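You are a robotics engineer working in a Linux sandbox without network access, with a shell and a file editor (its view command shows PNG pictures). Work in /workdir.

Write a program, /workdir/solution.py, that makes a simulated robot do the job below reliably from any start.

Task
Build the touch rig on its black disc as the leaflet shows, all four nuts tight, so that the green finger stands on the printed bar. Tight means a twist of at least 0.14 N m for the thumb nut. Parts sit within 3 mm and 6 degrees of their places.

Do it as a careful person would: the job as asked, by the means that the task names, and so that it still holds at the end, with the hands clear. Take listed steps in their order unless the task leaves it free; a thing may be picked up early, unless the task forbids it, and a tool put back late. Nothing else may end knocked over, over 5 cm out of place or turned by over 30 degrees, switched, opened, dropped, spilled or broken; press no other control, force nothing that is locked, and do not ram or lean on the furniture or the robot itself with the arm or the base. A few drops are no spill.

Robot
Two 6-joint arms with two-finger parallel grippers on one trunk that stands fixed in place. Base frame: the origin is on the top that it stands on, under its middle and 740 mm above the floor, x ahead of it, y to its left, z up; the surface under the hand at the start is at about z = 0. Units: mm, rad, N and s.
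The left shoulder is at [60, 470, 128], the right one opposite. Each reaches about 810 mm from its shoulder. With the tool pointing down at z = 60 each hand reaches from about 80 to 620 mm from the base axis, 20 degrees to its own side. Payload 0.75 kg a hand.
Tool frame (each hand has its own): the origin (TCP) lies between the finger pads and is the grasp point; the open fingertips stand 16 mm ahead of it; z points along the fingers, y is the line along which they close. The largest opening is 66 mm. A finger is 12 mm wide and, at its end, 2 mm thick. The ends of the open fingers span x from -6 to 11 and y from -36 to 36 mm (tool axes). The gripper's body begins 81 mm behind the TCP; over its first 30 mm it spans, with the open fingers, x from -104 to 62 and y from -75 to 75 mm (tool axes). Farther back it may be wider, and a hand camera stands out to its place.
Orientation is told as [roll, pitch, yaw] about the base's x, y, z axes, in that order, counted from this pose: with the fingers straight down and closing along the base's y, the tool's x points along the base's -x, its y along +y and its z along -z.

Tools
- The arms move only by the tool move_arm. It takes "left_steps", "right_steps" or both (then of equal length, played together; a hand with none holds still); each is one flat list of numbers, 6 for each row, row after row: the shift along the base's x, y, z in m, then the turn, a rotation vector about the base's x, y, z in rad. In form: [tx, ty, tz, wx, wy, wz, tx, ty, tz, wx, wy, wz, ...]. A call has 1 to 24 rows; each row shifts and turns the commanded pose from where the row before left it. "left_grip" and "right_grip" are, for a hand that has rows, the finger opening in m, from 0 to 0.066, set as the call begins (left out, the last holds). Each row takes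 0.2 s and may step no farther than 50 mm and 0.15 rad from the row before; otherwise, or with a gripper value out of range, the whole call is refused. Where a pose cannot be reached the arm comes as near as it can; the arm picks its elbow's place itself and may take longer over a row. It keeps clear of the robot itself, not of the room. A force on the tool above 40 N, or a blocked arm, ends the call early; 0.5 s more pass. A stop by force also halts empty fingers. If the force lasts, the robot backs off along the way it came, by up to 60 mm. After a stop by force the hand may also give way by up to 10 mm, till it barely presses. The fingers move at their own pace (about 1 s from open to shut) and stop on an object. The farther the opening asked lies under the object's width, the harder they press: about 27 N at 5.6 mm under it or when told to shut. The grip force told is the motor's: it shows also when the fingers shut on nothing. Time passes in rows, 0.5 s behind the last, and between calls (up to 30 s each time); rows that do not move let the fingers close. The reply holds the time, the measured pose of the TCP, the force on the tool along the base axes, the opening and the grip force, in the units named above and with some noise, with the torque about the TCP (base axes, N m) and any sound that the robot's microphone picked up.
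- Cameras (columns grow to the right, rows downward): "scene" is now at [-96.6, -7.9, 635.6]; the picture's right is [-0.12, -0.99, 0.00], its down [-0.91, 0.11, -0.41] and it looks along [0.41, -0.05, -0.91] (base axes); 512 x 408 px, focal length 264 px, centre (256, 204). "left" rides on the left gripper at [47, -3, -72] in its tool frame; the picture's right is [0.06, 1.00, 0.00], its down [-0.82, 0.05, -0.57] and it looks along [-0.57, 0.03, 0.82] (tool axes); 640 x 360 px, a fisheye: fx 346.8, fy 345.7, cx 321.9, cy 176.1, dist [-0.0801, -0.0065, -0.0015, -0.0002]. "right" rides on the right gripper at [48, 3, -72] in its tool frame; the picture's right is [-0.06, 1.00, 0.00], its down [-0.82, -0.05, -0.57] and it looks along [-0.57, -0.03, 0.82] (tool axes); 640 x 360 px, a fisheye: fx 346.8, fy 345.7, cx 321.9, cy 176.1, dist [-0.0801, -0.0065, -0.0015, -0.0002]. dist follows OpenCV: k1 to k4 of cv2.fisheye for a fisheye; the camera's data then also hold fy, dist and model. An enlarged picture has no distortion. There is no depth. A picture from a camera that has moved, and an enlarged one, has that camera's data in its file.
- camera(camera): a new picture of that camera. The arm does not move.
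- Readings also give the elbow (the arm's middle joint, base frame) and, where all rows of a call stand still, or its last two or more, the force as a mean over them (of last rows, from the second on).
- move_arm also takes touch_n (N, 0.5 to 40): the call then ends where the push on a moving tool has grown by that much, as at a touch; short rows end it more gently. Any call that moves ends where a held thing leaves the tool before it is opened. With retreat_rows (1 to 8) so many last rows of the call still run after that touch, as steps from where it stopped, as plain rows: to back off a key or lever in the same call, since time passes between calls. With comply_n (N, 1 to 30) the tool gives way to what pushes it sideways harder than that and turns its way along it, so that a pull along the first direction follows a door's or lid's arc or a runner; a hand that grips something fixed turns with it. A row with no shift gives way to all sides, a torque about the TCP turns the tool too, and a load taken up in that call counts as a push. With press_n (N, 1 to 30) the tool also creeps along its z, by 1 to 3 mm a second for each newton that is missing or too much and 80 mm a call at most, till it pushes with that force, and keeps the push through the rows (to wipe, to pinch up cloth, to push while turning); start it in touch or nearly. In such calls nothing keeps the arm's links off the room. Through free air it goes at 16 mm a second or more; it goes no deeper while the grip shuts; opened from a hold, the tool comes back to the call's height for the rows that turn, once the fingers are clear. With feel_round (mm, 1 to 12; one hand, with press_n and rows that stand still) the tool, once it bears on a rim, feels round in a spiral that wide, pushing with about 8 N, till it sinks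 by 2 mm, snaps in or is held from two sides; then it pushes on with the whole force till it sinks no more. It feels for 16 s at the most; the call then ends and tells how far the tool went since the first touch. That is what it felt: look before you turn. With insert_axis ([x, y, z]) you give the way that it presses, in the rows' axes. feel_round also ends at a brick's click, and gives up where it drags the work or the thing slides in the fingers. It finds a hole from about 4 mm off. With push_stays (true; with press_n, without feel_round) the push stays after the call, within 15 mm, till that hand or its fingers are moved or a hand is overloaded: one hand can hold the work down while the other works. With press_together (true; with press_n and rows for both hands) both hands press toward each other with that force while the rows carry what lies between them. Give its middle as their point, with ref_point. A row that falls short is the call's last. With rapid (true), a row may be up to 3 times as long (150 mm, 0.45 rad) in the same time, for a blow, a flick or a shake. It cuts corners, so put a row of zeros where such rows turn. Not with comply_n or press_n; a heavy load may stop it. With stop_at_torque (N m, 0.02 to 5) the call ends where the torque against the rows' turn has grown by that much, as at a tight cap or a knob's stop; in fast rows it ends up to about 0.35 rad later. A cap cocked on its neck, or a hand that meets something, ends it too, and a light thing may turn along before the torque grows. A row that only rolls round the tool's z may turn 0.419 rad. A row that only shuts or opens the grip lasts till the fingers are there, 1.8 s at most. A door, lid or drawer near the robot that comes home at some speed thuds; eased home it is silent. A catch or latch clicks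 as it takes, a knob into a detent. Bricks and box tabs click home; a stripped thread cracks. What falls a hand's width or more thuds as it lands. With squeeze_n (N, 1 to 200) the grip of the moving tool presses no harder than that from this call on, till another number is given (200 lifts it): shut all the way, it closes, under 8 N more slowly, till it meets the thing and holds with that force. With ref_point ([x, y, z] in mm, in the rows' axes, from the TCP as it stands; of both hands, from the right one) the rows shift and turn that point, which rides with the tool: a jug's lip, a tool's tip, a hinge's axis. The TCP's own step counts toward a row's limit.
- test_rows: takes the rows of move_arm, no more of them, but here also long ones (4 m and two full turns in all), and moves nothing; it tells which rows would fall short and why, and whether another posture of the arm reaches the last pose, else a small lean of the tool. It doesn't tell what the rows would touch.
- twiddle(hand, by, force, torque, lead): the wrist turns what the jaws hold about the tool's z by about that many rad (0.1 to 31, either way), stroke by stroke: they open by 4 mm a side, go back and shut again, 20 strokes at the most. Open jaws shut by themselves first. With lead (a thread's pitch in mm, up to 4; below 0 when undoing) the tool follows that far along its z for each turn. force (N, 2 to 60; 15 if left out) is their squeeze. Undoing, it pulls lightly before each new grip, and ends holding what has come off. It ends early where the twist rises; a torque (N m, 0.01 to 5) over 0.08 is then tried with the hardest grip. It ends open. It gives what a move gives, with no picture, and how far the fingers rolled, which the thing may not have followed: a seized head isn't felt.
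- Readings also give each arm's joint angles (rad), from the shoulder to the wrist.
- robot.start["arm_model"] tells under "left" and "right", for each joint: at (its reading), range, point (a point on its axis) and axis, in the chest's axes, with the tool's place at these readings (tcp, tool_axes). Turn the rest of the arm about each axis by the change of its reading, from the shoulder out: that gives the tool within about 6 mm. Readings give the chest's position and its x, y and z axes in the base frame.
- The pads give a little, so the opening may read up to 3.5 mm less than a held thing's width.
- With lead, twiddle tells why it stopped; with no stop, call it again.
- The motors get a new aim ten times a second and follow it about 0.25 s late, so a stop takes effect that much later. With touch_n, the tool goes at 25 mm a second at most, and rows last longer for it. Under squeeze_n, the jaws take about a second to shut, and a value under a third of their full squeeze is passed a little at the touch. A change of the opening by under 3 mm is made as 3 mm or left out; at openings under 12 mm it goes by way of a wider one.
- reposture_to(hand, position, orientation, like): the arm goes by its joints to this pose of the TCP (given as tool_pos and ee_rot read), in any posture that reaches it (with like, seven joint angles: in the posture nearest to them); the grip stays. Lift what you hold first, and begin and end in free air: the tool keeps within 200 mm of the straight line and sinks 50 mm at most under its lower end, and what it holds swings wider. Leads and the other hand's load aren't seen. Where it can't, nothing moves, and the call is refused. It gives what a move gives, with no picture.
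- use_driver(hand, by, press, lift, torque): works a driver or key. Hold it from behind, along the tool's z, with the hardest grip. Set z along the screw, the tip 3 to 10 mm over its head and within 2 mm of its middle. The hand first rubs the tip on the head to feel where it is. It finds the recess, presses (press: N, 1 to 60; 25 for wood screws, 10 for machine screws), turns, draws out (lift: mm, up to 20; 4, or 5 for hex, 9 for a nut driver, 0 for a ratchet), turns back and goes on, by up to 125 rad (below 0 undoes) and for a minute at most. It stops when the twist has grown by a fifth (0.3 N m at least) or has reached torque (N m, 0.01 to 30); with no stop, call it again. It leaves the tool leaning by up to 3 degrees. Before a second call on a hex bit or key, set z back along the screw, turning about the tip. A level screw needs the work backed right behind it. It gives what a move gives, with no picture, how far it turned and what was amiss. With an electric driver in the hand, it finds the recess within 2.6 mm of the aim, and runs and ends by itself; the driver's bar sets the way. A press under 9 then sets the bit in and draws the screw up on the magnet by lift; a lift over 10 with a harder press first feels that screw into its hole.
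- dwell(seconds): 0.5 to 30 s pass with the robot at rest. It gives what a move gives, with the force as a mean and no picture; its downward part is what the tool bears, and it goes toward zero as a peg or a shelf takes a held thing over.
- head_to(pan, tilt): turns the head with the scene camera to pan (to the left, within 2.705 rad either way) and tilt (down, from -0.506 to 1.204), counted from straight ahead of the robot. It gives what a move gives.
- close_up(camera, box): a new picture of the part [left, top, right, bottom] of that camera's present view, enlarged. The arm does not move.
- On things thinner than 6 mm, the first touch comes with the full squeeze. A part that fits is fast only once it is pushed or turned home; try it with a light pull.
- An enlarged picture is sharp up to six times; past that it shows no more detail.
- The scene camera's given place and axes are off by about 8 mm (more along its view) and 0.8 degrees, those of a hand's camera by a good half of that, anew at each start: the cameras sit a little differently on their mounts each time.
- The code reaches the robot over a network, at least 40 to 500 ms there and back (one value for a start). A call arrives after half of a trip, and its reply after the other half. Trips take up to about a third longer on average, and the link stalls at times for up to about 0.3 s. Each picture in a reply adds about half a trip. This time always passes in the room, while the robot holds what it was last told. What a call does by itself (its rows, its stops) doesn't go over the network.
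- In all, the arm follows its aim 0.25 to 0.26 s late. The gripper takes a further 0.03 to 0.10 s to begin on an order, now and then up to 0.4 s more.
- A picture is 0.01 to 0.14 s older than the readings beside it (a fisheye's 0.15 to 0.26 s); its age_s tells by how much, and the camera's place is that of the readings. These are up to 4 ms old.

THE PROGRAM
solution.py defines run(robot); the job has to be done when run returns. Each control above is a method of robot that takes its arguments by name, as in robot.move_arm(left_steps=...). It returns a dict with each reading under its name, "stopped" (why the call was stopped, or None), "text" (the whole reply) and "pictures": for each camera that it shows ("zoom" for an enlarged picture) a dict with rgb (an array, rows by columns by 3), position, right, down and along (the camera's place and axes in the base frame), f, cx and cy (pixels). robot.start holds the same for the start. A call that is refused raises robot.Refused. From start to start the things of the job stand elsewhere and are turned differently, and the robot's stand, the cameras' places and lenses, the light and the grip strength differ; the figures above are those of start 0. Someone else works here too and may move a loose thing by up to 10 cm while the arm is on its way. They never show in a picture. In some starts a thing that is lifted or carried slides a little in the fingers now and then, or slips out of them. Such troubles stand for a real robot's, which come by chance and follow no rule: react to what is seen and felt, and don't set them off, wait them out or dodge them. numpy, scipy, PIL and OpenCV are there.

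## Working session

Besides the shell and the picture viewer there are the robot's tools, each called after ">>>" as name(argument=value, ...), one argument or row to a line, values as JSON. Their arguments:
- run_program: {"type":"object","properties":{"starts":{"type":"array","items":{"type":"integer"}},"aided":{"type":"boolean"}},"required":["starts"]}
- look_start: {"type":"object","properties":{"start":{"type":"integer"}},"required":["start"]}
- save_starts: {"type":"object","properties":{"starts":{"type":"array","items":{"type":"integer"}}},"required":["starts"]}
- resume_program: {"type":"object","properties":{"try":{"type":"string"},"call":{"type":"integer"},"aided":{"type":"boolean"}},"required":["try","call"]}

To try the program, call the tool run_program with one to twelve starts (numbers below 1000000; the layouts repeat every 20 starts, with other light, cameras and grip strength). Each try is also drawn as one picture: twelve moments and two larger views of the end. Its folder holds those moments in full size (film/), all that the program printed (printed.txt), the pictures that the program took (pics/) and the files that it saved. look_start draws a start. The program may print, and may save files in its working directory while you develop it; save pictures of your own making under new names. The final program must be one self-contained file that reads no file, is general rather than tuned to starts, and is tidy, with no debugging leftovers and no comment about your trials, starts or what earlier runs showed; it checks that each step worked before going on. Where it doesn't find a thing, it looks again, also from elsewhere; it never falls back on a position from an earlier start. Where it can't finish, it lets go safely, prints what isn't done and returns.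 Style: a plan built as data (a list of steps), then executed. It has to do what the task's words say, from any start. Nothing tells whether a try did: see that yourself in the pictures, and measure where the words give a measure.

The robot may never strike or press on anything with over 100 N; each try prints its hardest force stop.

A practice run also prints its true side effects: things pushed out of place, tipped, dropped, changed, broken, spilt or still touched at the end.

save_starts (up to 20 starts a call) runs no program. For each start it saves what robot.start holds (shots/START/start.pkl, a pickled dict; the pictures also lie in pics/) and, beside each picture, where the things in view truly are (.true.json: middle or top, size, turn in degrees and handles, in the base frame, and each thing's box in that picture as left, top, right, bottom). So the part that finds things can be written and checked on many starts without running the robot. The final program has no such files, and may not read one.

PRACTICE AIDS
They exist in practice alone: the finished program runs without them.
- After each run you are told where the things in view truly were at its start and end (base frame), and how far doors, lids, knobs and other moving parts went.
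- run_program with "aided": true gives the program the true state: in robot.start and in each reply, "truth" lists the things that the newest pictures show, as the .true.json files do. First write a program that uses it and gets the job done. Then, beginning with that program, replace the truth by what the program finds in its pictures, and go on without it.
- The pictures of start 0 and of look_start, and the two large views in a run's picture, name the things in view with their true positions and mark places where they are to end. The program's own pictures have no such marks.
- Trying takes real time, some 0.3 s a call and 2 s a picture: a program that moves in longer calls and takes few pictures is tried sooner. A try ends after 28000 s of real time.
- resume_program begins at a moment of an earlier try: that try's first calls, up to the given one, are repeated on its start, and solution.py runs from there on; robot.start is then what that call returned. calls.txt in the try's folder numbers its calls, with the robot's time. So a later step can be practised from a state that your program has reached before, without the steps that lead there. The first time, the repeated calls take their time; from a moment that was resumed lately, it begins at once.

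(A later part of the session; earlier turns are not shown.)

```bash
cd /workdir && cat src/c_vision.py src/d_arm.py
```

```text
# ---------------------------------------------------------------- seeing

CORNERS = np.array([[1, 1, 0], [-1, 1, 0], [-1, -1, 0], [1, -1, 0]], float)
UP = np.array([0.0, 0.0, 1.0])


def line_points(a, b, step):
    length = norm(b - a)
    margin = min(0.3, 2.0 / length)
    share = np.linspace(margin, 1 - margin, max(1, int(length / step)))[:, None]
    return a + share * (b - a), np.tile((b - a) / length, (len(share), 1))


def circle_points(centre, radius, step):
    angle = np.linspace(0, 2 * np.pi, max(10, int(2 * np.pi * radius / step)), endpoint=False)
    cos, sin = np.cos(angle), np.sin(angle)
    return centre + radius * np.c_[cos, sin, 0 * cos], np.c_[-sin, cos, 0 * cos]


def edge_points(piece, eye, step):
    """Points on the edges of one piece of a model, and the edges' directions there."""
    kind, x, y, foot, top, half_x, half_y = piece
    step = step * max(1.0, np.sqrt(max(half_x, half_y) / 10))
    middle = np.array([x, y, 0.0])
    levels = (top, foot) if kind in SOLID else (top,)
    if kind in ('rod', 'ring'):
        edges = [circle_points(middle + z * UP, half_x, step) for z in levels]
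        away = np.hypot(*(eye - middle)[:2])
        sides = []
        if away > half_x:
            bearing = np.arctan2(eye[1] - y, eye[0] - x) + np.arccos(half_x / away) * np.array([1, -1])
            sides = middle + half_x * np.c_[np.cos(bearing), np.sin(bearing), [0, 0]]
    else:
        sides = middle + CORNERS * [half_x, half_y, 0]
        edges = [line_points(sides[i - 1] + z * UP, sides[i] + z * UP, step)
                 for z in levels for i in range(4)]
    if kind in SOLID:
        edges += [line_points(side + foot * UP, side + top * UP, step) for side in sides]
    return np.vstack([e[0] for e in edges]), np.vstack([e[1] for e in edges])


def hidden_by(model, points, eye, margin):
    """Which points the model's solids, grown by the margin, hide from the eye."""
    hidden = np.zeros(len(points), bool)
    ray = eye - points + 1e-9
    for kind, x, y, foot, top, half_x, half_y in model:
        if kind not in SOLID:
            continue
        start = points - [x, y, (foot + top) / 2]
        half = np.array([half_x, half_y, (top - foot) / 2]) + margin
        a, b = (-half - start) / ray, (half - start) / ray
        enter, leave = np.minimum(a, b).max(1), np.maximum(a, b).min(1)
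        if kind == 'rod':
            speed = (ray[:, :2] ** 2).sum(1)
            nearest = -(start[:, :2] * ray[:, :2]).sum(1) / speed
            chord = nearest ** 2 - ((start[:, :2] ** 2).sum(1) - half[0] ** 2) / speed
            chord = np.sqrt(np.maximum(chord, 0))
            enter, leave = np.maximum(enter, nearest - chord), np.minimum(leave, nearest + chord)
        hidden |= np.maximum(enter, 0) < np.minimum(leave, 1)
    return hidden


class View:
    """One undistorted picture, with the pose of its camera."""

    def __init__(self, picture):
        self.rgb = picture['rgb']
        self.f, self.centre = picture['f'], np.array([picture['cx'], picture['cy']])
        self.pose = frame(np.array([picture[k] for k in ('right', 'down', 'along')]).T,
                          picture['position'])
        self.size = np.array(self.rgb.shape[1::-1])
        self.blocked = np.zeros(self.rgb.shape[:2], np.uint8)
        self.mount, self.opening = np.eye(4), 0.0
        smooth = cv2.GaussianBlur(self.rgb.astype(np.float32), (0, 0), 0.9)
        level = np.sqrt(cv2.GaussianBlur(smooth.mean(2), (0, 0), 6) + 10)[..., None]
        self.grey = smooth.mean(2)
        self.slope = [cv2.Sobel(smooth, -1, *order) / (8 * level) for order in ((1, 0), (0, 1))]
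        self.grain = max(0.025, float(np.median(np.linalg.norm(self.slope[0][::3, ::3], axis=2))))
        self.maps = {}

    def project(self, points):
        local = moved(inv(self.pose), points)
        return local[..., :2] / np.maximum(local[..., 2:], 1) * self.f + self.centre

    def on_level(self, pixels, z):
        ray = np.c_[(np.atleast_2d(pixels) - self.centre) / self.f, np.ones(np.size(pixels) // 2)]
        ray = ray @ self.pose[:3, :3].T
        return self.pose[:3, 3] + ray * ((z - self.pose[2, 3]) / ray[:, 2:])

    def shows(self, points, border=3):
        pixel = self.project(points)
        inside = ((pixel >= border) & (pixel < self.size - border)).all(-1)
        column, row = np.clip(pixel, 0, self.size - 1).astype(int).T
        between_fingers = np.abs(moved(self.mount @ inv(self.pose), points)[:, 1]) < self.opening / 2 + 1
        return inside & (between_fingers | (self.blocked[row, column] == 0))

    def sample(self, image, pixel):
        pixel = pixel.astype(np.float32)
        return cv2.remap(image, pixel[..., 0], pixel[..., 1], cv2.INTER_LINEAR)

    def normals(self, points, directions):
        along = self.project(points + 0.1 * directions) - self.project(points)
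        return along[:, ::-1] * [-1, 1] / (np.linalg.norm(along, axis=1, keepdims=True) + 1e-9)

    def outline(self, bodies, others=(), pixels=7, border=3):
        """The visible edge points of bodies, each a (model, pose), with others in the way."""
        eye = self.pose[:3, 3]
        points, directions = [np.zeros((0, 3))], [np.zeros((0, 3))]
        for model, pose in bodies:
            local_eye = moved(inv(pose), eye)
            for piece in model:
                distance = norm(local_eye - [piece[1], piece[2], piece[4]])
                p, d = edge_points(piece, local_eye, pixels * distance / self.f)
                points.append(moved(pose, p))
                directions.append(d @ pose[:3, :3].T)
        points, directions = np.vstack(points), np.vstack(directions)
        sight = (points - eye) / np.linalg.norm(points - eye, axis=1, keepdims=True)
        keep = self.shows(points, border) & (np.abs((sight * directions).sum(1)) < 0.985)
        points, directions = points[keep], directions[keep]
        for group, margin in ((bodies, -0.05), (others, 1.0)):
            for model, pose in group:
                back = inv(pose)
                keep = ~hidden_by(model, moved(back, points), moved(back, eye), margin)
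                points, directions = points[keep], directions[keep]
        return points, directions

    def edge_maps(self, reach):
        """For eight directions, how surely an edge of that direction lies near each pixel."""
        reach = max(1, int(round(reach)))
        if reach not in self.maps:
            gx, gy = self.slope
            xx, xy, yy = ((a * b).sum(2) for a, b in ((gx, gx), (gx, gy), (gy, gy)))
            power = np.hypot(xx - yy, 2 * xy) + 1e-9
            sure = power / (power + (10 * self.grain) ** 2)
            spot = cv2.getStructuringElement(cv2.MORPH_ELLIPSE, (2 * (reach // 2) + 1,) * 2)
            maps = []
            for angle in np.arange(8) * np.pi / 4:
                agree = np.maximum(((xx - yy) * np.cos(angle) + 2 * xy * np.sin(angle)) / power, 0)
                found = (sure * agree ** 2).astype(np.float32)
                maps.append(cv2.GaussianBlur(cv2.dilate(found, spot), (0, 0), 0.4 * reach + 0.3))
            self.maps[reach] = np.pad(np.array(maps), ((0, 0), (1, 1), (1, 1)))
        return self.maps[reach]

    def search(self, outline, pivot, shifts, yaws=(0.0,), slack=1.5, count=1):
        """The motions, of those tried, that lay the outline best on the picture's edges."""
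        points, directions = outline
        if len(points) < 8:
            return [np.eye(4)]
        maps = self.edge_maps(slack * self.f / norm(points.mean(0) - self.pose[:3, 3]))
        local_shifts = (shifts @ self.pose[:3, :3]).astype(np.float32)
        scores = np.zeros((len(yaws), len(shifts)), np.float32)
        for row, yaw in zip(scores, yaws):
            spin = about(pivot, np.r_[0, 0, 0, 0, 0, yaw])
            spun = moved(spin, points)
            normal = self.normals(spun, directions @ spin[:3, :3].T)
            layers = np.round(np.arctan2(normal[:, 1], normal[:, 0]) * 8 / np.pi).astype(int) % 8
            for point, layer in zip(moved(inv(self.pose), spun).astype(np.float32), layers):
                local = point + local_shifts
                pixel = local[:, :2] * (self.f / np.maximum(local[:, 2:], 1)) + (self.centre + 1.5)
                column, line = np.clip(pixel, 0, self.size + 1).astype(int).T
                row += maps[layer, line, column]
        motions = []
        for _ in range(count):
            i, j = np.unravel_index(scores.argmax(), scores.shape)
            motions.append(about(pivot, np.r_[shifts[j], 0, 0, yaws[i]]))
            scores[:, np.linalg.norm((shifts - shifts[j])[:, :2], axis=1) < 4 * slack] = -1
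        return motions

    def edges_near(self, pixel, normal, reach):
        """Offsets along each normal of the five strongest edges, and how sure each is."""
        offsets = np.arange(-reach - 1, reach + 2)
        along = normal[:, ::-1] * [1, -1]
        across = 0
        for side in (-2, 0, 2):
            grid = (pixel + side * along)[:, None] + offsets[None, :, None] * normal[:, None]
            across = across + sum(self.sample(self.slope[k], grid) * normal[:, k, None, None]
                                  for k in (0, 1)) / 3
        power = np.linalg.norm(across, axis=2) / self.grain
        before, here, after = power[:, :-2], power[:, 1:-1], power[:, 2:]
        peaks = np.where((here > before) & (here >= after) & (here > 2.5), here, 0)
        place = offsets[1:-1] + 0.5 * (before - after) / np.minimum(before - 2 * here + after, -1e-6)
        best = np.argsort(-peaks, axis=1)[:, :5]
        peaks = np.take_along_axis(peaks, best, 1)
        return np.where(peaks > 0, np.take_along_axis(place, best, 1), 1e3), peaks / (peaks + 8)

    def rates(self, points, pivot):
        """How the pixels of points change with a shift and a turn about the pivot."""
        here = self.project(points)
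        moves = [np.broadcast_to(axis, points.shape) for axis in np.eye(3)]
        moves += [np.cross(axis, points - pivot) for axis in np.eye(3)]
        return np.stack([(self.project(points + 1e-4 * m) - here) / 1e-4 for m in moves], -1)

    def support(self, outline, within=1.5):
        """The share of an outline that lies on edges of the picture."""
        points, directions = outline
        if len(points) < 6:
            return 0.0
        place, sure = self.edges_near(self.project(points), self.normals(points, directions), 4)
        return float(np.minimum(1, 2.5 * (sure * (np.abs(place) < within)).max(1)).mean())

    def fit(self, outline, pivot, spread, reach=8, start=np.zeros(6), marks=None):
        """The motion that lays an outline on the nearest edges, and its covariance.

        The outline has already been moved by start from where it was expected with the
        given spread. Marks are points with their known pixels.
        """
        points, directions = outline
        prior = np.diag(1 / np.asarray(spread, float) ** 2)
        if len(points) < 6:
            return np.eye(4), np.linalg.inv(prior)
        pixel, normal = self.project(points), self.normals(points, directions)
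        place, sure = self.edges_near(pixel, normal, reach)
        change = np.zeros(6)
        for scale in np.r_[np.geomspace(reach / 2, 0.6, 8), 0.6, 0.6]:
            motion = about(pivot, change)
            now = moved(motion, points)
            miss = place - ((self.project(now) - pixel) * normal).sum(1)[:, None]
            liking = sure ** 2 / (1 + (miss / (1.5 * scale)) ** 2) ** 2
            pick = np.arange(len(now)), liking.argmax(1)
            rate = np.einsum('nk,nkj->nj', normal, self.rates(now, pivot + change[:3]))
            miss, weight = miss[pick], liking[pick] / (2 * scale) ** 2
            if marks is not None and len(marks[0]):
                now = moved(motion, marks[0])
                off = marks[1] - self.project(now)
                trust = 4 / scale ** 2 / (1 + (off ** 2).sum(1) / (1.5 * scale) ** 2) ** 2
                rate = np.vstack([rate, self.rates(now, pivot + change[:3]).reshape(-1, 6)])
                miss, weight = np.r_[miss, off.ravel()], np.r_[weight, trust.repeat(2)]
            stiffness = (rate.T * weight) @ rate + prior
            change += np.linalg.solve(stiffness, rate.T @ (weight * miss) - prior @ (start + change))
        return about(pivot, change), np.linalg.inv(stiffness)

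    def ring_marks(self, disc, others, reach):
        """The disc's printed rings that are seen within reach of where they are expected."""
        rings = moved(disc, RINGS)
        keep = self.shows(rings, 8)
        for model, pose in others:
            back = inv(pose)
            keep &= ~hidden_by(model, moved(back, rings + 3 * UP), moved(back, self.pose[:3, 3]), 2.5)
        cell, half = 0.25, 11
        radius = np.hypot(*np.mgrid[-half:half + 1, -half:half + 1]) * cell
        pattern = (1.5 * np.exp(-((radius - 1.8) / 0.35) ** 2) - (radius < 1.45)).astype(np.float32)
        span = int(reach / cell) + half + 1
        grid = np.mgrid[-span:span + 1, -span:span + 1].transpose(1, 2, 0) * cell @ disc[:3, :2].T
        points, pixels = [], []
        for ring in rings[keep]:
            match = cv2.matchTemplate(self.sample(self.grey, self.project(ring + grid)), pattern,
                                      cv2.TM_CCOEFF_NORMED)
            i, j = np.unravel_index(match.argmax(), match.shape)
            if match[i, j] > 0.6 and 0 < min(i, j) and max(i, j) < len(match) - 1:
                fine = [0.5 * (a - c) / (a - 2 * b + c)
                        for a, b, c in (match[i - 1:i + 2, j], match[i, j - 1:j + 2])]
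                points.append(ring)
                pixels.append(self.project(ring + disc[:3, :2] @ (np.add((i, j), fine) + half - span) * cell))
        return np.reshape(points, (-1, 3)), np.reshape(pixels, (-1, 2))


def lattice(step, *reaches):
    """All shifts within the reaches along x, y and z."""
    steps = np.broadcast_to(step, 3)
    return np.array(list(itertools.product(
        *(np.arange(-int(r / s), int(r / s) + 1) * s for r, s in zip(reaches, steps)))), float)


# ---------------------------------------------------------------- the arms

DOWN = np.diag([-1.0, 1.0, -1.0, 1.0])
JOINTS = [0, 1, 3, 4, 5, 6]
PLAY = np.array([1.5, 15, 8, 2, 2, 1]) * 1e-3
TIPS = 16.0
FINGER_EDGE = np.array([(-20, 4.8, -31), (-2, 0, 16), (8, 0, 16), (8, 1.6, 16), (10, 6, 6), (15, 18, -21)])
FINGER_HULL = np.vstack([FINGER_EDGE, [(22, 40, -55), (-30, 7, -55), (0, 60, -55)]])


class Trouble(Exception):
    """Something did not go as planned."""


class Arm:
    """One arm. Its tool pose is the read one, corrected by what its camera has seen."""

    def __init__(self, robot, side):
        self.robot, self.side = robot, side
        model = robot.start['arm_model'][side]
        chest = frame(np.array(robot.start['chest axes']).T, robot.start['chest position'])
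        self.zero = np.array(model['at'])[JOINTS]
        self.points = moved(chest, model['point'])[JOINTS]
        self.axes = np.array([chest[:3, :3] @ a / norm(a) for a in np.array(model['axis'])[JOINTS]])
        self.zero_tool = chest @ frame(np.array(model['tool_axes']).T, model['tcp'])
        self.offsets = np.zeros(6)
        self.held = None
        self.read(robot.start)
        self.aim = self.joints
        self.spindle = self.tool[:3, 2]
        self.mount = inv(self.tool) @ View(robot.start['pictures'][side]).pose
        self.seen_from = self.tool

    def forward(self, joints):
        """The tool's pose at these joint angles, and how it changes with each."""
        motion, axes, points = np.eye(4), [], []
        for axis, point, angle in zip(self.axes, self.points, joints - self.zero):
            axes.append(motion[:3, :3] @ axis)
            points.append(moved(motion, point))
            motion = motion @ about(point, np.r_[0, 0, 0, axis * angle])
        pose = motion @ self.zero_tool
        return pose, np.hstack([np.cross(axes, pose[:3, 3] - points), axes]).T

    def backward(self, pose, joints):
        """The read joint angles, near the given ones, that bring the tool to a pose."""
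        for _ in range(20):
            here, rates = self.forward(joints + self.offsets)
            change = np.linalg.lstsq(rates, gap(pose, here), rcond=None)[0]
            joints = joints + change / max(1, np.abs(change).max() / 0.3)
            if np.abs(change).max() < 1e-4:
                break
        return joints

    @property
    def tool(self):
        return self.forward(self.joints + self.offsets)[0]

    def read(self, reply):
        """Takes over a reply; the tool's reading sharpens the rounded joint angles."""
        joints = np.array(reply[f'{self.side}_joint angles'])[JOINTS]
        told = frame(Rotation.from_euler('xyz', reply[f'{self.side}_ee_rot']).as_matrix(),
                     reply[f'{self.side}_tool_pos']) @ DOWN
        pose, rates = self.forward(joints)
        weight = np.repeat([0.006, 0.5], 3)
        self.joints = joints + np.linalg.lstsq(np.vstack([rates * weight[:, None], np.eye(6)]),
                                               np.r_[gap(told, pose) * weight, np.zeros(6)], rcond=None)[0]
        self.opening = reply[f'{self.side}_gripper_width']
        self.force = np.array(reply[f'{self.side}_force'])
        self.twist = reply[f'{self.side}_ft_torque'][2]
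        return reply

    def rows_through(self, poses, pace):
        """Rows along straight lines through the poses, with the joints' play taken up."""
        here, joints, play = self.tool, self.joints, np.clip(self.aim - self.joints, -PLAY, PLAY)
        command, rows = self.forward(self.aim)[0], []
        for pose in poses:
            way = gap(pose, here)
            count = int(max(norm(way[:3]) / pace, norm(way[3:]) / 0.07)) + 1
            for share in np.sin(np.arange(1, count + 1) / count * np.pi / 2) ** 2:
                after = self.backward(about(here[:3, 3], share * way) @ here, joints)
                taken = np.minimum(np.abs(after - joints) / 0.003, 1)
                play = play + (np.sign(after - joints) * PLAY - play) * taken
                joints, before, command = after, command, self.forward(after + play)[0]
                rows.append(gap(command, before) / np.repeat([1000, 1], 3))
            here = pose
        return rows, joints, play

    def play_rows(self, rows, opening=None, **options):
        options[f'{self.side}_steps'] = np.ravel(rows).astype(float).tolist()
        if opening is not None:
            options[f'{self.side}_grip'] = min(opening, 66) / 1000
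        reply = self.read(self.robot.move_arm(**options))
        for row in np.reshape(rows, (-1, 6)):
            self.spindle = turn(row[3:]) @ self.spindle
        if reply['stopped']:
            self.aim, self.spindle = self.joints, self.forward(self.joints)[0][:3, 2]
        return reply

    def move(self, *poses, pace=22, opening=None, pressing=False):
        before = self.joints
        rows, joints, play = self.rows_through(poses, pace)
        for first in range(0, len(rows), 24):
            reply = self.play_rows(rows[first:first + 24], opening)
            if reply['stopped'] or any('out of reach' in key for key in reply):
                self.aim = self.joints
                raise Trouble(f"the {self.side} arm stopped: {reply['stopped'] or 'out of reach'}")
        lead = joints + play - self.joints
        if not pressing:
            lead = np.where(np.abs(self.joints - before) > 0.003, play, np.clip(lead, -PLAY, PLAY))
        self.aim = self.joints + lead

    def reaches(self, *poses):
        joints, here, rows = self.joints, self.forward(self.aim)[0], []
        for pose in poses:
            joints = self.backward(pose, joints)
            here, before = self.forward(joints)[0], here
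            rows.append(gap(here, before) / np.repeat([1000, 1], 3))
        reply = self.robot.test_rows(**{f'{self.side}_steps': np.ravel(rows).tolist()})
        return not any('fall short' in key for key in reply)

    def nudge(self, goal, point, gain=1.0, pressing=False):
        """A short move of a point of the tool, if possible without turning shoulder or elbow back."""
        tool, rates = self.forward(self.joints + self.offsets)
        rates[:3] += np.cross(rates[3:].T, tool[:3, :3] @ point).T
        way = gap(goal @ at(*point), tool @ at(*point)) * [gain, gain, 1, gain, gain, gain]
        lead = (self.aim - self.joints) / PLAY
        low, high = np.full(6, -1.0), np.full(6, 1.0)
        for joint in (1, 2):
            low[joint], high[joint] = -1e-6 - (lead[joint] < -0.5), 1e-6 + (lead[joint] > 0.5)
        weight = np.array([1, 1, 0.3, 25, 25, 25])
        change = lsq_linear(rates * weight[:, None], way * weight, (low, high), method='bvls').x
        left = way - rates @ change
        if norm(left[3:]) > 0.8 * DEG or abs(left[2]) > 1.5:
            change = np.linalg.lstsq(rates, way, rcond=None)[0]
        self.move(self.forward(self.joints + self.offsets + change)[0], pace=6, pressing=pressing)

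    def miss(self, goal, point):
        return moved(self.tool, point) - moved(goal, point)

    def sink(self, goal, point, across, above=1.2, tries=7):
        """Brings a point of the tool down to where the goal puts it, and within so much sideways."""
        for _ in range(tries):
            miss = self.miss(goal, point)
            if norm(miss[:2]) < across and miss[2] < above and norm(gap(goal, self.tool)[3:]) < 1.2 * DEG:
                return
            rest = min(miss[2], 0) if miss[2] < 5 else 0.15 * miss[2]
            self.nudge(raised(goal, max(rest, -2.5)), point, 0.75 if norm(miss[:2]) < 1.5 else 0.9)
            across *= 1.08

    def relax(self):
        """Takes the joints' lead back, so that the arm does not creep on."""
        way = gap(self.forward(self.joints)[0], self.forward(self.aim)[0])
        self.aim = self.joints
        self.play_rows(way / np.repeat([1000, 1], 3))

    def roll(self, angle, step=0.4, still=0, **options):
        """Turns the last joint alone, clockwise as seen from above."""
        count = int(abs(angle) / step) + 1
        self.aim = self.aim - angle * np.eye(6)[5]
        return self.play_rows([np.r_[0, 0, 0, self.spindle * angle / count]] * count + [np.zeros(6)] * still, **options)

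    def true_spindle(self, angle):
        """Rolls in free air and learns from the wrist's wobble how the commanded tool axis lies."""
        before = self.joints
        self.roll(angle)
        follows = np.linalg.pinv(self.forward(self.joints)[1])[:, 3:5]
        tilt = np.linalg.solve(follows[3:5], (self.joints - before)[3:5])
        swing = turn(self.spindle * angle)[:2, :2]
        error = swing @ np.linalg.solve(swing - np.eye(2), np.cross([*tilt, 0], self.spindle)[:2])
        self.spindle = self.spindle + [*error, 0]
        self.spindle /= norm(self.spindle)
        self.aim = self.joints + np.clip(self.aim + follows @ tilt - self.joints, -PLAY, PLAY)
        note('spindle', error=error * 1000, dq=np.round((self.joints - before)[:5] * 1000))

    def grip(self, opening, **options):
        self.play_rows(np.zeros(6), opening, **options)

    def finger_points(self, shape):
        return [(shape + [0, self.opening / 2, 0]) * [1, side, 1] for side in (1, -1)]

    def picture(self, box):
        """A picture of the hand's camera, with the fingers blocked out."""
        view = View(self.robot.close_up(camera=self.side, box=box)['pictures']['zoom'])
        view.pose = self.mount
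        for points in self.finger_points(FINGER_HULL):
            cv2.fillConvexPoly(view.blocked, cv2.convexHull(view.project(points).astype(np.int32)), 1)
        view.blocked = cv2.dilate(view.blocked, np.ones((9, 9), np.uint8))
        view.pose, view.mount, view.opening = self.tool @ self.mount, self.mount, self.opening
        return view

    def find_fingers(self, box):
        """Learns how the camera sits on the hand from where it sees the fingers."""
        view = View(self.robot.close_up(camera=self.side, box=box)['pictures']['zoom'])
        view.pose = self.mount
        edges = [line_points(a, b, 1.0) for points in self.finger_points(FINGER_EDGE)
                 for a, b in zip(points, points[1:])]
        outline = np.vstack([e[0] for e in edges]), np.vstack([e[1] for e in edges])
        shifts = lattice((1, 1, 1.5), 13, 13, 24) @ self.mount[:3, :3].T
        view.pose = inv(view.search(outline, TIPS * UP, shifts, slack=0.8)[0]) @ view.pose
        for reach in (10, 4):
            view.pose = inv(view.fit(outline, TIPS * UP, [5, 5, 5, 1e-3, 1e-3, 3e-3], reach)[0]) @ view.pose
        found = view.support(outline, 2.5) > 0.5
        if found:
            self.mount = view.pose
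        note('fingers', view, outline, support=view.support(outline, 2.5), mount=view.pose[:3, 3])
        return found
```

```bash
cd /workdir && cat src/e_bench.py src/f_steps.py src/z_dev.py; cat tools/build.py
```

```text
# ---------------------------------------------------------------- the bench

NEAR_BOX, WIDE_BOX = [150, 0, 490, 200], [110, 0, 530, 260]
REGIONS = {'disc': (200, 0, 140, 200), 'tray A': (180, 250, 150, 150), 'tray B': (90, -240, 150, 150)}
SLOTS = {'left': np.arange(0, 6), 'right': np.arange(6, 12),
         'disc': np.arange(12, 15), 'tray A': np.arange(15, 18), 'tray B': np.arange(18, 21)}
LEVEL = 1e-4


class Part:
    """One part of the kit. Its pose counts from its owner: a station, or the hand that holds it."""

    def __init__(self, kind, owner, pose):
        self.kind, self.owner, self.pose = kind, owner, pose
        self.model = SHAPES[kind]


class Bench:
    """What is known of the things on the table, and of how far the arms' readings are off."""

    def __init__(self, robot):
        self.robot = robot
        self.arms = {side: Arm(robot, side) for side in ('left', 'right')}
        self.parts = [Part(*home) for home in HOMES]
        self.stations, self.known = {}, set()
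        self.doubt = np.diag(np.r_[[2.5 * DEG] * 12, [12, 12, 2 * DEG] * 3] ** 2)

    def frame_of(self, owner):
        return self.arms[owner].tool if owner in self.arms else self.stations[owner]

    def pose_of(self, part):
        return self.frame_of(part.owner) @ part.pose

    def put(self, part, pose, owner=None):
        part.owner = owner or part.owner
        part.pose = inv(self.frame_of(part.owner)) @ pose

    def bodies(self, owner, pose=None, but=None):
        pose = self.frame_of(owner) if pose is None else pose
        parts = [(part.model, pose @ part.pose) for part in self.parts if part.owner == owner and part is not but]
        return parts + ([(BASES[owner], pose)] if owner in BASES else [])

    def everything(self, but=None):
        return [body for owner in (*self.stations, *self.arms) for body in self.bodies(owner, but=but)]

    def survey(self, view, station):
        """Seeks a station in a picture of the scene camera."""
        def outline(pose, pixels=2, border=3):
            return view.outline(self.bodies(station, pose), pixels=pixels, border=border)

        x, y, *reaches = REGIONS[station]
        found = []
        for motion in view.search(outline(at(x, y), 4, -99), np.array([x, y, 0]), lattice(5, *reaches, 0),
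                                  np.arange(-24, 25, 4) * DEG, slack=6, count=3):
            pose = motion @ at(x, y)
            yaws = np.arange(-6, 7, 1.5) * DEG * (4 if station == 'disc' else 1)
            pose = view.search(outline(pose), pose[:3, 3], lattice((2, 2, 6), 10, 10, 18), yaws, slack=3)[0] @ pose
            pose = view.fit(outline(pose), pose[:3, 3], [8, 8, 8, 0.01, 0.01, 0.05], 3)[0] @ pose
            found.append((view.support(outline(pose), 1), pose))
        support, pose = max(found, key=lambda entry: entry[0])
        note('survey ' + station, view, outline(pose), support=support, at=pose[:3, 3], yaw=yaw_of(pose) / DEG)
        if support > 0.5:
            self.stations[station] = at(*pose[:2, 3], 0, yaw_of(pose))
            self.doubt[SLOTS[station], SLOTS[station]] += np.array([8, 8, 2 * DEG]) ** 2
        return support > 0.5

    def look(self, arm, station, box=NEAR_BOX, but=None):
        """Takes a picture and finds where the hand is in relation to a station."""
        view = arm.picture(box)
        expected, pivot = view.pose, arm.tool[:3, 3]
        bodies, held = self.bodies(station, but=but), self.bodies(arm.side)
        if but is not None:
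            held = held + [(but.model, self.pose_of(but))]

        def refined(motion):
            for reach in (14, 5):
                view.pose = inv(motion) @ expected
                marks = view.ring_marks(self.stations[station], bodies + held, reach / 4) if station == 'disc' else None
                start = np.r_[moved(motion, pivot) - pivot, turn_vector(motion)]
                change, doubt = view.fit(view.outline(bodies, held), pivot, spread, reach, start, marks)
                motion = motion @ change
            view.pose = inv(motion) @ expected
            return view.support(view.outline(bodies, held), 2), motion, doubt

        if station != 'disc' and len(view.outline(bodies, held)[0]) < 25:
            return view
        self.age(arm)
        rates = self.rates(arm, station)
        spread = 2 * np.sqrt(np.diag(rates @ self.doubt @ rates.T))
        searches = [(lattice((1, 1, 2), 5, 5, 4), [0], 1, 1), (lattice((2, 2, 5), 36, 36, 25), np.arange(-8, 9, 2) * DEG, 2.5, 4)]
        found = []
        for shifts, yaws, slack, count in searches[int(spread[0] > 12):]:
            view.pose = expected
            found += [refined(motion) for motion in
                      view.search(view.outline(bodies, held, pixels=14), pivot, shifts, yaws, slack, count)]
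            support, motion, doubt = max(found, key=lambda entry: entry[0])
            if support > 0.65:
                break
            spread = np.maximum(spread, [20, 20, 0, 0, 0, 0.1])
        view.pose = inv(motion) @ expected
        note('look ' + station, view, view.outline(bodies, held), support=support, n=len(found),
             d=pivot - moved(motion, pivot), r=-turn_vector(motion) / DEG, sd=np.sqrt(np.diag(doubt))[:3])
        if support < 0.5:
            raise Trouble(f'the {station} is not where it was')
        self.learn(arm, station, inv(motion) @ arm.tool, 4 * doubt)
        view.pose = arm.tool @ arm.mount
        return view

    def age(self, arm):
        """The farther a hand has gone since it last looked, the less its correction is trusted."""
        way = gap(arm.tool, arm.seen_from)
        shift, turned = norm(way[:3]), norm(way[3:])
        drift = np.repeat([0.5 + 0.005 * shift + turned, 0.003 + 3e-5 * shift + 0.008 * turned], 3)
        spread = np.linalg.pinv(arm.forward(arm.joints + arm.offsets)[1]) * drift
        self.doubt[np.ix_(SLOTS[arm.side], SLOTS[arm.side])] += spread @ spread.T
        self.doubt[SLOTS['disc'], SLOTS['disc']] += np.array([0.3, 0.3, 0.004]) ** 2

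    def rates(self, arm, station):
        """How the tool's pose, as seen from a station, changes with all that is estimated."""
        rates = np.zeros((6, len(self.doubt)))
        tool, rates[:, SLOTS[arm.side]] = arm.forward(arm.joints + arm.offsets)
        swing = np.r_[np.cross(UP, tool[:3, 3] - self.stations[station][:3, 3]), UP]
        rates[:, SLOTS[station]] = -np.c_[np.eye(6)[:, :2], swing]
        return rates

    def learn(self, arm, station, tool, doubt):
        """Shares a seen error out among the joints' offsets and the stations' poses (a Kalman step)."""
        seen = inv(self.stations[station]) @ tool
        applied = np.zeros(len(self.doubt))
        for _ in range(3):
            rates = self.rates(arm, station)
            gain = self.doubt @ rates.T @ np.linalg.inv(rates @ self.doubt @ rates.T + doubt)
            change = gain @ (gap(self.stations[station] @ seen, arm.tool) + rates @ applied) - applied
            applied += change
            for side, each in self.arms.items():
                each.offsets = each.offsets + change[SLOTS[side]]
            for name, pose in self.stations.items():
                x, y, yaw = change[SLOTS[name]]
                self.stations[name] = at(x, y) @ pose @ at(yaw=yaw)
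        self.doubt -= gain @ rates @ self.doubt
        self.doubt = (self.doubt + self.doubt.T) / 2
        arm.seen_from = arm.tool

    def match(self, view, part, shifts, yaws, spread, axes=np.eye(4), pivot=None):
        """The pose near its expected one at which a part fits a picture best, and how well it does.

        Shifts and spread count along the given axes.
        """
        world, back = view.pose, inv(axes)
        view.pose, pose = back @ world, back @ self.pose_of(part)
        others = [(model, back @ place) for model, place in self.everything(but=part)]
        pivot = pose[:3, 3] if pivot is None else pivot

        def outline(motion):
            return view.outline([(part.model, motion @ pose)], others, pixels=4)

        motion = view.search(outline(np.eye(4)), pivot, shifts, yaws, slack=0.6)[0]
        for reach in (6, 3):
            start = np.r_[moved(motion, pivot) - pivot, turn_vector(motion)]
            motion = view.fit(outline(motion), moved(motion, pivot), spread, reach, start)[0] @ motion
        support = view.support(outline(motion), 2)
        note('match ' + part.kind, view, outline(motion), support=support, d=moved(motion, pivot) - pivot, r=turn_vector(motion) / DEG)
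        view.pose = world
        return axes @ motion @ pose, support

    def find_standing(self, view, part, reach=3):
        yaws = [0] if KINDS[part.kind].period == 0 else np.arange(-6, 7) * DEG
        pose, support = self.match(view, part, lattice(0.5, reach, reach, 0), yaws, [3, 3, 0.05, LEVEL, LEVEL, 0.1 if len(yaws) > 1 else LEVEL])
        if support > 0.5:
            self.put(part, pose)
        return support > 0.5

    def find_held(self, view, arm):
        part = arm.held
        spin = LEVEL if KINDS[part.kind].period == 0 else 0.02
        pose, support = self.match(view, part, lattice(0.5, 2, 1.5, 0), [0], [1, 1, 0.3, 0.005, 0.02, spin], arm.tool, (TIPS - 3) * UP)
        if support > 0.5:
            self.put(part, pose)
        return support > 0.5


# ---------------------------------------------------------------- handling

PARKED = {'left': at(280, 340, 190) @ DOWN, 'right': at(300, -380, 220) @ DOWN}
PAD = 2.0


def piece_ends(bodies):
    """The middles of the ends of all solid pieces, each with the piece's radius."""
    return np.array([[*moved(pose, (x, y, z)), np.hypot(half_x, half_y * (kind == 'box'))]
                     for model, pose in bodies for kind, x, y, foot, top, half_x, half_y in model
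                     if kind in SOLID for z in (foot, top)])


def travel(bench, arm, goal, opening=None):
    """Takes the hand to a pose: up, across above all that stands on the way, and down."""
    start = arm.tool
    load = piece_ends(bench.bodies(arm.side) + [([rod(arm.opening / 2 + 20, 0, TIPS)], start)])
    radius = (np.linalg.norm(load[:, :2] - start[:2, 3], axis=1) + load[:, 3]).max()
    things = piece_ends([body for station in bench.stations for body in bench.bodies(station)])
    line = np.linspace(start[:2, 3], goal[:2, 3], 30)
    near = np.linalg.norm(things[:, None, :2] - line, axis=2).min(1) < radius + things[:, 3]
    level = things[near, 2].max(initial=0) + 22 + start[2, 3] - load[:, 2].min()
    poses = [raised(pose, max(level - pose[2, 3], least)) for pose, least in ((start, 0), (goal, 8))]
    arm.move(*poses, goal, opening=opening)


def overview(bench, arm, station):
    middle = moved(bench.stations[station], (*BASES[station][0][1:3], 0))
    travel(bench, arm, at(max(middle[0] + 20, 170), middle[1], 170) @ DOWN)
    bench.look(arm, station, WIDE_BOX)
    bench.known.add((arm.side, station))


def grasp_pose(bench, part, yaw, lean=0.0):
    kind = KINDS[part.kind]
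    return bench.pose_of(part) @ at(z=kind.tips, yaw=yaw) @ DOWN @ frame(turn([0, -lean, 0])) @ at(-PAD, 0, -TIPS)


def lean_for(arm, place):
    """How far the hand has to lean toward its shoulder to reach a place."""
    return np.arcsin(np.clip((norm((place[:3, 3] - arm.points[0])[:2]) - 515) / 270, 0, 0.5))


def pick(bench, arm, part, place):
    kind, station = KINDS[part.kind], part.owner
    above = max(piece[4] for piece in part.model) - kind.tips
    side = -1 if arm.side == 'left' else 1
    lean = lean_for(arm, place)
    yaws = [side * yaw * DEG for yaw in kind.yaws]
    post = next(each for each in bench.parts if each.kind == 'collared post')
    if lean > 4 * DEG:
        yaws = [side * 90 * DEG]
    elif part.kind == 'locating pin' and norm(gap(bench.pose_of(post), bench.pose_of(part))[:2]) < 90:
        yaws, lean = [side * 90 * DEG], -22 * DEG
    else:
        lean = 0
    travel(bench, arm, raised(grasp_pose(bench, part, yaws[0], lean), above + 22), kind.width + 10)
    for yaw in yaws:
        if arm.reaches(raised(grasp_pose(bench, part, yaw, lean), above + 22), raised(grasp_pose(bench, part, yaw, lean), -6)):
            break
    else:
        raise Trouble(f'the {part.kind} is out of reach')
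    if yaw != yaws[0]:
        arm.move(raised(grasp_pose(bench, part, yaw, lean), above + 14))
    if not bench.find_standing(bench.look(arm, station), part):
        raise Trouble(f'the {part.kind} is not where it was')
    goal = grasp_pose(bench, part, yaw, lean)
    arm.sink(raised(goal, above + 3), TIPS * UP, 2, 3)
    arm.sink(goal, TIPS * UP, 0.8)
    arm.grip(0)
    note('grip', opening=arm.opening, off=gap(goal, arm.tool)[:3], yaw=yaw / DEG, lean=lean / DEG)
    if abs(arm.opening - kind.width + 1.5) > 3:
        raise Trouble(f'the fingers missed the {part.kind}')
    view = bench.look(arm, station, but=part)
    bench.put(part, bench.pose_of(part), arm.side)
    arm.held, arm.held_yaw = part, yaw
    bench.find_held(view, arm)
    note('held', at=part.pose[:3, 3], up=part.pose[:3, 2] / DEG)
    arm.move(raised(arm.tool, kind.lift + 6), pace=5)


def seat_pose(bench, arm, place):
    """The tool's pose that brings the held part to a place, turned as suits the hand."""
    part, kind = arm.held, KINDS[arm.held.kind]
    spare = wrapped(yaw_of(place @ inv(part.pose)) - yaw_of(bench.stations['disc']) - arm.held_yaw)
    part.pose = part.pose @ at(yaw=spare - wrapped(spare, kind.period * DEG) if kind.period else spare)
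    return place @ inv(part.pose)


def place_of(bench, step):
    if step.on == 'disc':
        return bench.stations['disc'] @ step.place
    return bench.pose_of(next(part for part in bench.parts if part.kind == step.on)) @ step.place


def insert(bench, arm, step):
    part, kind = arm.held, KINDS[step.kind]

    def goal(height):
        return raised(seat_pose(bench, arm, place_of(bench, step)), height)

    def height(tag=None):
        miss = gap(bench.pose_of(part), place_of(bench, step))
        if tag:
            note(tag, d=miss[:3], r=miss[3:] / DEG, F=arm.force)
        return miss[2]

    def check():
        if not bench.find_held(bench.look(arm, 'disc'), arm):
            raise Trouble(f'the {part.kind} is not seen in the fingers')
        height('seen')

    def push():
        stalls = 0
        while height() > 1.2 and stalls < 2:
            before = height()
            arm.nudge(goal(max(before - 6, -0.5 - 2 * stalls)), part.pose[:3, 3], 0.6 * (stalls == 0), pressing=True)
            stalls = stalls + 1 if before - height('push') < 0.8 else 0

    travel(bench, arm, goal(kind.depth + 22))
    check()
    arm.sink(goal(kind.depth + 6), part.pose[:3, 3], 2, 3)
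    gate = kind.depth
    for attempt in range(5):
        check()
        arm.sink(goal(gate + 2), part.pose[:3, 3], 0.4)
        height('aligned')
        push()
        if height() > 1.5 and attempt % 2 == 0:
            check()
            reply = arm.play_rows(np.zeros(12), press_n=6, feel_round=2, insert_axis=[0, 0, -1])
            arm.aim = arm.joints
            note('felt', x=extra(reply))
            check()
            push()
        if height() < 1.5:
            break
        gate = height()
        arm.move(goal(gate + 7), pace=5)
    else:
        raise Trouble(f'the {part.kind} does not go in')
    check()
    bench.put(part, place_of(bench, step), 'disc')
    arm.held = None
    arm.relax()
    arm.grip(kind.width + 12)
    above = max(piece[4] for piece in part.model) - kind.tips
    arm.move(raised(arm.tool, above + 15), pace=8)
    bench.find_standing(bench.look(arm, 'disc', but=part), part)
    height('PLACED ' + part.kind)


def tighten(bench, arm, step):
    seat = inv(bench.stations['disc']) @ place_of(bench, step)
    nut = min((part for part in bench.parts if part.kind == step.kind and part.owner == 'disc'),
              key=lambda part: norm(gap(part.pose, seat)[:2]))

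    def grasp():
        middle = bench.pose_of(nut)[:3, 3]
        return at(*middle[:2], 33.5 + 0.3 * (middle[2] - 28) + TIPS, yaw_of(arm.tool)) @ DOWN

    def look():
        view = bench.look(arm, 'disc', but=nut)
        pose, support = bench.match(view, nut, lattice(0.5, 0, 0, 3), [0], [0.1, 0.1, 3, LEVEL, LEVEL, LEVEL])
        nut.pose = raised(seat, pose[2, 3] - seat[2, 3])
        note('nut', up=pose[2, 3] - seat[2, 3], miss=arm.miss(grasp(), TIPS * UP), tilt=gap(grasp(), arm.tool)[3:5] / DEG)
        return pose[2, 3] - seat[2, 3]

    travel(bench, arm, raised(grasp(), 32), 28)
    arm.roll(arm.joints[5] + 0.3)
    arm.true_spindle(-3)
    look()
    arm.sink(raised(grasp(), 14), TIPS * UP, 1.5, 3)
    arm.sink(grasp(), TIPS * UP, 0.8)
    arm.relax()
    for stroke in range(9):
        left = look()
        for _ in range(4):
            miss = arm.miss(grasp(), TIPS * UP)
            if norm(miss[:2]) < 1 and abs(miss[2]) < 1.8:
                break
            arm.nudge(grasp(), TIPS * UP, 0.8)
            if abs(miss[2]) > 1.5:
                arm.relax()
        arm.grip(0)
        if left > 1.5:
            reply = arm.roll(5.4, stop_at_torque=0.12)
            note('stroke', twist=arm.twist, w=arm.opening, miss=arm.miss(grasp(), TIPS * UP), x=reply['stopped'])
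        else:
            twists = []
            while arm.joints[5] > -2.2 and arm.twist < 0.12:
                arm.roll(0.25)
                twists.append(arm.twist)
            note('slow', twists=np.array(twists))
            if arm.twist >= 0.12:
                for i in range(14):
                    q = arm.joints[5]
                    reply = arm.roll(0.05, still=2)
                    note('fine', got=(q - arm.joints[5]) * 1000, twist=arm.twist, w=arm.opening, x=[v for k, v in extra(reply).items() if 'allow' not in k])
                    if i % 3 == 0:
                        look()
                break
        arm.grip(28)
        arm.roll((arm.joints[5] - 2.7) / 2)
        arm.true_spindle(arm.joints[5] - 2.7)
    arm.grip(30)
    arm.move(raised(arm.tool, 30), pace=8)


# ---------------------------------------------------------------- the plan

def fit_part(bench, arm, step):
    part = next(part for part in bench.parts if part.kind == step.kind and part.owner != 'disc')
    if (arm.side, part.owner) not in bench.known:
        overview(bench, arm, part.owner)
    pick(bench, arm, part, place_of(bench, step))
    insert(bench, arm, step)


Step = namedtuple('Step', 'action kind hand on place')

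PLAN = (
    [Step(fit_part, 'spacer', 'left', 'disc', at(*stud, 10)) for stud in STUDS]
    + [Step(fit_part, 'lower plate', 'left', 'disc', at(z=22))]
    + [Step(fit_part, 'thumb nut', 'left', 'disc', at(*stud, 33)) for stud in STUDS]
    + [Step(tighten, 'thumb nut', 'left' if y > 0 else 'right', 'disc', at(x, y, 28)) for x, y in STUDS]
    + [Step(fit_part, 'load cell', 'left', 'lower plate', at(z=-4)),
       Step(fit_part, 'upper plate', 'right', 'load cell', at(z=28)),
       Step(fit_part, 'printed bar', 'right', 'upper plate', at(z=6))]
    + [Step(fit_part, 'locating pin', 'right', 'printed bar', at(*hole, -5.5)) for hole in PIN_HOLES]
    + [Step(fit_part, 'collared post', 'right', 'disc', at(66, 0, 10)),
       Step(fit_part, 'finger arm', 'right', 'collared post', at(-33, 0, 94)),
       Step(fit_part, 'test finger', 'right', 'finger arm', at(-33, 0, -23.5))]
)


def get_ready(bench):
    view = View(bench.robot.start['pictures']['scene'])
    for station in REGIONS:
        bench.survey(view, station)
    for side, tray in (('right', 'tray B'), ('left', 'tray A')):
        arm = bench.arms[side]
        arm.move(at(220, arm.tool[1, 3], 220) @ DOWN, PARKED[side])
        arm.find_fingers(NEAR_BOX)


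def do_step(bench, step):
    arm = bench.arms[step.hand]
    for other in bench.arms.values():
        if other is not arm and norm(gap(other.tool, PARKED[other.side])[:3]) > 60:
            travel(bench, other, PARKED[other.side])
    if (arm.side, 'disc') not in bench.known:
        overview(bench, arm, 'disc')
    step.action(bench, arm, step)


def run(robot):
    bench = Bench(robot)
    get_ready(bench)
    for step in PLAN:
        do_step(bench, step)


# ================================================================ development only
import base64, os, pickle, time, traceback, zlib
np.set_printoptions(precision=2, suppress=True, linewidth=200)
DEV = dict(n=0, t=0, truth=None, pic=None, log=open('notes.txt', 'w'), calls=[])


def note(tag, view=None, outline=None, **values):
    def show(v):
        if isinstance(v, np.ndarray):
            return '[' + ' '.join('%.2f' % x if abs(x) < 3 else '%.1f' % x for x in v.ravel()) + ']'
        return '%.2f' % v if isinstance(v, (float, np.floating)) else str(v)
    print('%d %.0fs %s' % (DEV['n'], DEV['t'], tag), *('%s=%s' % (k, show(v)) for k, v in values.items()), file=DEV['log'], flush=True)
    if view is not None:
        if not hasattr(view, 'drawn'):
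            view.drawn = np.clip(255 * (view.rgb / 255.) ** .7, 0, 255).astype(np.uint8)[..., ::-1].copy()
            view.drawn[cv2.morphologyEx(view.blocked, cv2.MORPH_GRADIENT, np.ones((2, 2), np.uint8)) > 0] = (160, 80, 0)
        for u in view.project(outline[0]):
            cv2.circle(view.drawn, tuple(np.clip(u * 16, -1e5, 1e5).astype(int).tolist()), 12, (0, 0, 255) if tag.startswith('match') else (0, 255, 0), -1, cv2.LINE_AA, 4)
        cv2.imwrite('o%04d.jpg' % DEV['n'], view.drawn, [1, 88])
        DEV['calls'].append(('view', DEV['n'], tag, view.pose.copy()))


def extra(reply):
    return {k: v for k, v in reply.items() if not k.startswith(('left_', 'right_', 'chest', 'head')) and k not in ('text', 'pictures', 'truth', 'time_s') and v is not None}


class Spy:
    def __init__(self, robot):
        self.inner, self.start, self.Refused = robot, robot.start, robot.Refused

    def __getattr__(self, name):
        def call(**k):
            r = getattr(self.inner, name)(**k)
            DEV['n'] += 1
            DEV['t'] = r.get('time_s', DEV['t'])
            DEV['truth'] = r.get('truth') or DEV['truth']
            DEV['calls'].append((name, DEV['n'], k, {a: b for a, b in r.items() if a not in ('pictures', 'text')},
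                                 dump_state() if name in ('close_up', 'camera') else None))
            return r
        return call


def dump_state():
    b = DEV['bench']
    return pickle.dumps(dict(
        bench={k: v for k, v in vars(b).items() if k not in ('robot', 'arms', 'parts')},
        parts=[{k: v for k, v in vars(p).items() if k != 'model'} for p in b.parts],
        arms={s: {k: (b.parts.index(v) if k == 'held' and v else v) for k, v in vars(a).items() if k != 'robot'} for s, a in b.arms.items()}))


def load_state(b, blob):
    s = pickle.loads(blob)
    vars(b).update(s['bench'])
    for p, d in zip(b.parts, s['parts']):
        vars(p).update(d)
    for side, d in s['arms'].items():
        vars(b.arms[side]).update(d)
        if 'held' in d:
            b.arms[side].held = None if d['held'] is None else b.parts[d['held']]


def run(robot):
    robot = Spy(robot)
    if STATE:
        blank = dict(rgb=np.zeros((9, 9, 3), np.uint8), f=1, cx=1, cy=1, right=[1, 0, 0], down=[0, 1, 0], along=[0, 0, 1], position=[0, 0, 0])
        robot.start = dict(robot.start, pictures=dict(left=blank, right=blank, scene=blank))
    bench = DEV['bench'] = Bench(robot)
    states = {}
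    try:
        if STATE:
            load_state(bench, zlib.decompress(base64.b64decode(STATE)))
            DEV['n'] = CALL
        else:
            get_ready(bench)
        experiment(bench)
        for i, step in enumerate(PLAN):
            if i in STEPS:
                note('STEP %d %s' % (i, step.kind), cpu=time.process_time())
                do_step(bench, step)
                states[i] = (DEV['n'], dump_state())
    except Exception as e:
        note('FAILED ' + traceback.format_exc())
        print('FAILED', DEV['n'], repr(e))
    print('done', list(states), 'calls', DEV['n'], 'cpu %.0f' % time.process_time())
    pickle.dump(dict(states=states, calls=DEV['calls'], start={k: v for k, v in robot.start.items()}), open('log.pkl', 'wb'))
"""build.py final | build.py dev STEPS [run_folder (after_step | cCALL) [experiment.py]]"""
import sys,glob,pickle,base64,zlib,ast
body=''.join(open(f).read() for f in sorted(glob.glob('/workdir/src/[a-y]_*.py')))
if sys.argv[1]=='final':
    lines=body.split('\n'); drop=set()
    for n in ast.walk(ast.parse(body)):
        if isinstance(n,ast.Expr) and isinstance(n.value,ast.Call) and getattr(n.value.func,'id','')=='note': drop|=set(range(n.lineno-1,n.end_lineno))
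    body='\n'.join(l for i,l in enumerate(lines) if i not in drop)
else:
    body+=open('/workdir/src/z_dev.py').read()+'\nSTEPS = %r\n'%list(eval(sys.argv[2]))
    if len(sys.argv)>3 and sys.argv[3]!='-':
        L=pickle.load(open('/workdir/runs/%s/log.pkl'%sys.argv[3],'rb'))
        if sys.argv[4][0]=='c': n=int(sys.argv[4][1:]); s=[c[4] for c in L['calls'] if c[1]==n and c[0]!='view'][0]
        else: n,s=L['states'][int(sys.argv[4])]
        body+='CALL = %d\nSTATE = %r\n'%(n,base64.b64encode(zlib.compress(s))); print('resume at call',n)
    else: body+='STATE = None\n'
    body+=open(sys.argv[5]).read() if len(sys.argv)>5 else 'def experiment(bench): pass\n'
compile(body,'solution.py','exec'); open('/workdir/solution.py','w').write(body)
```

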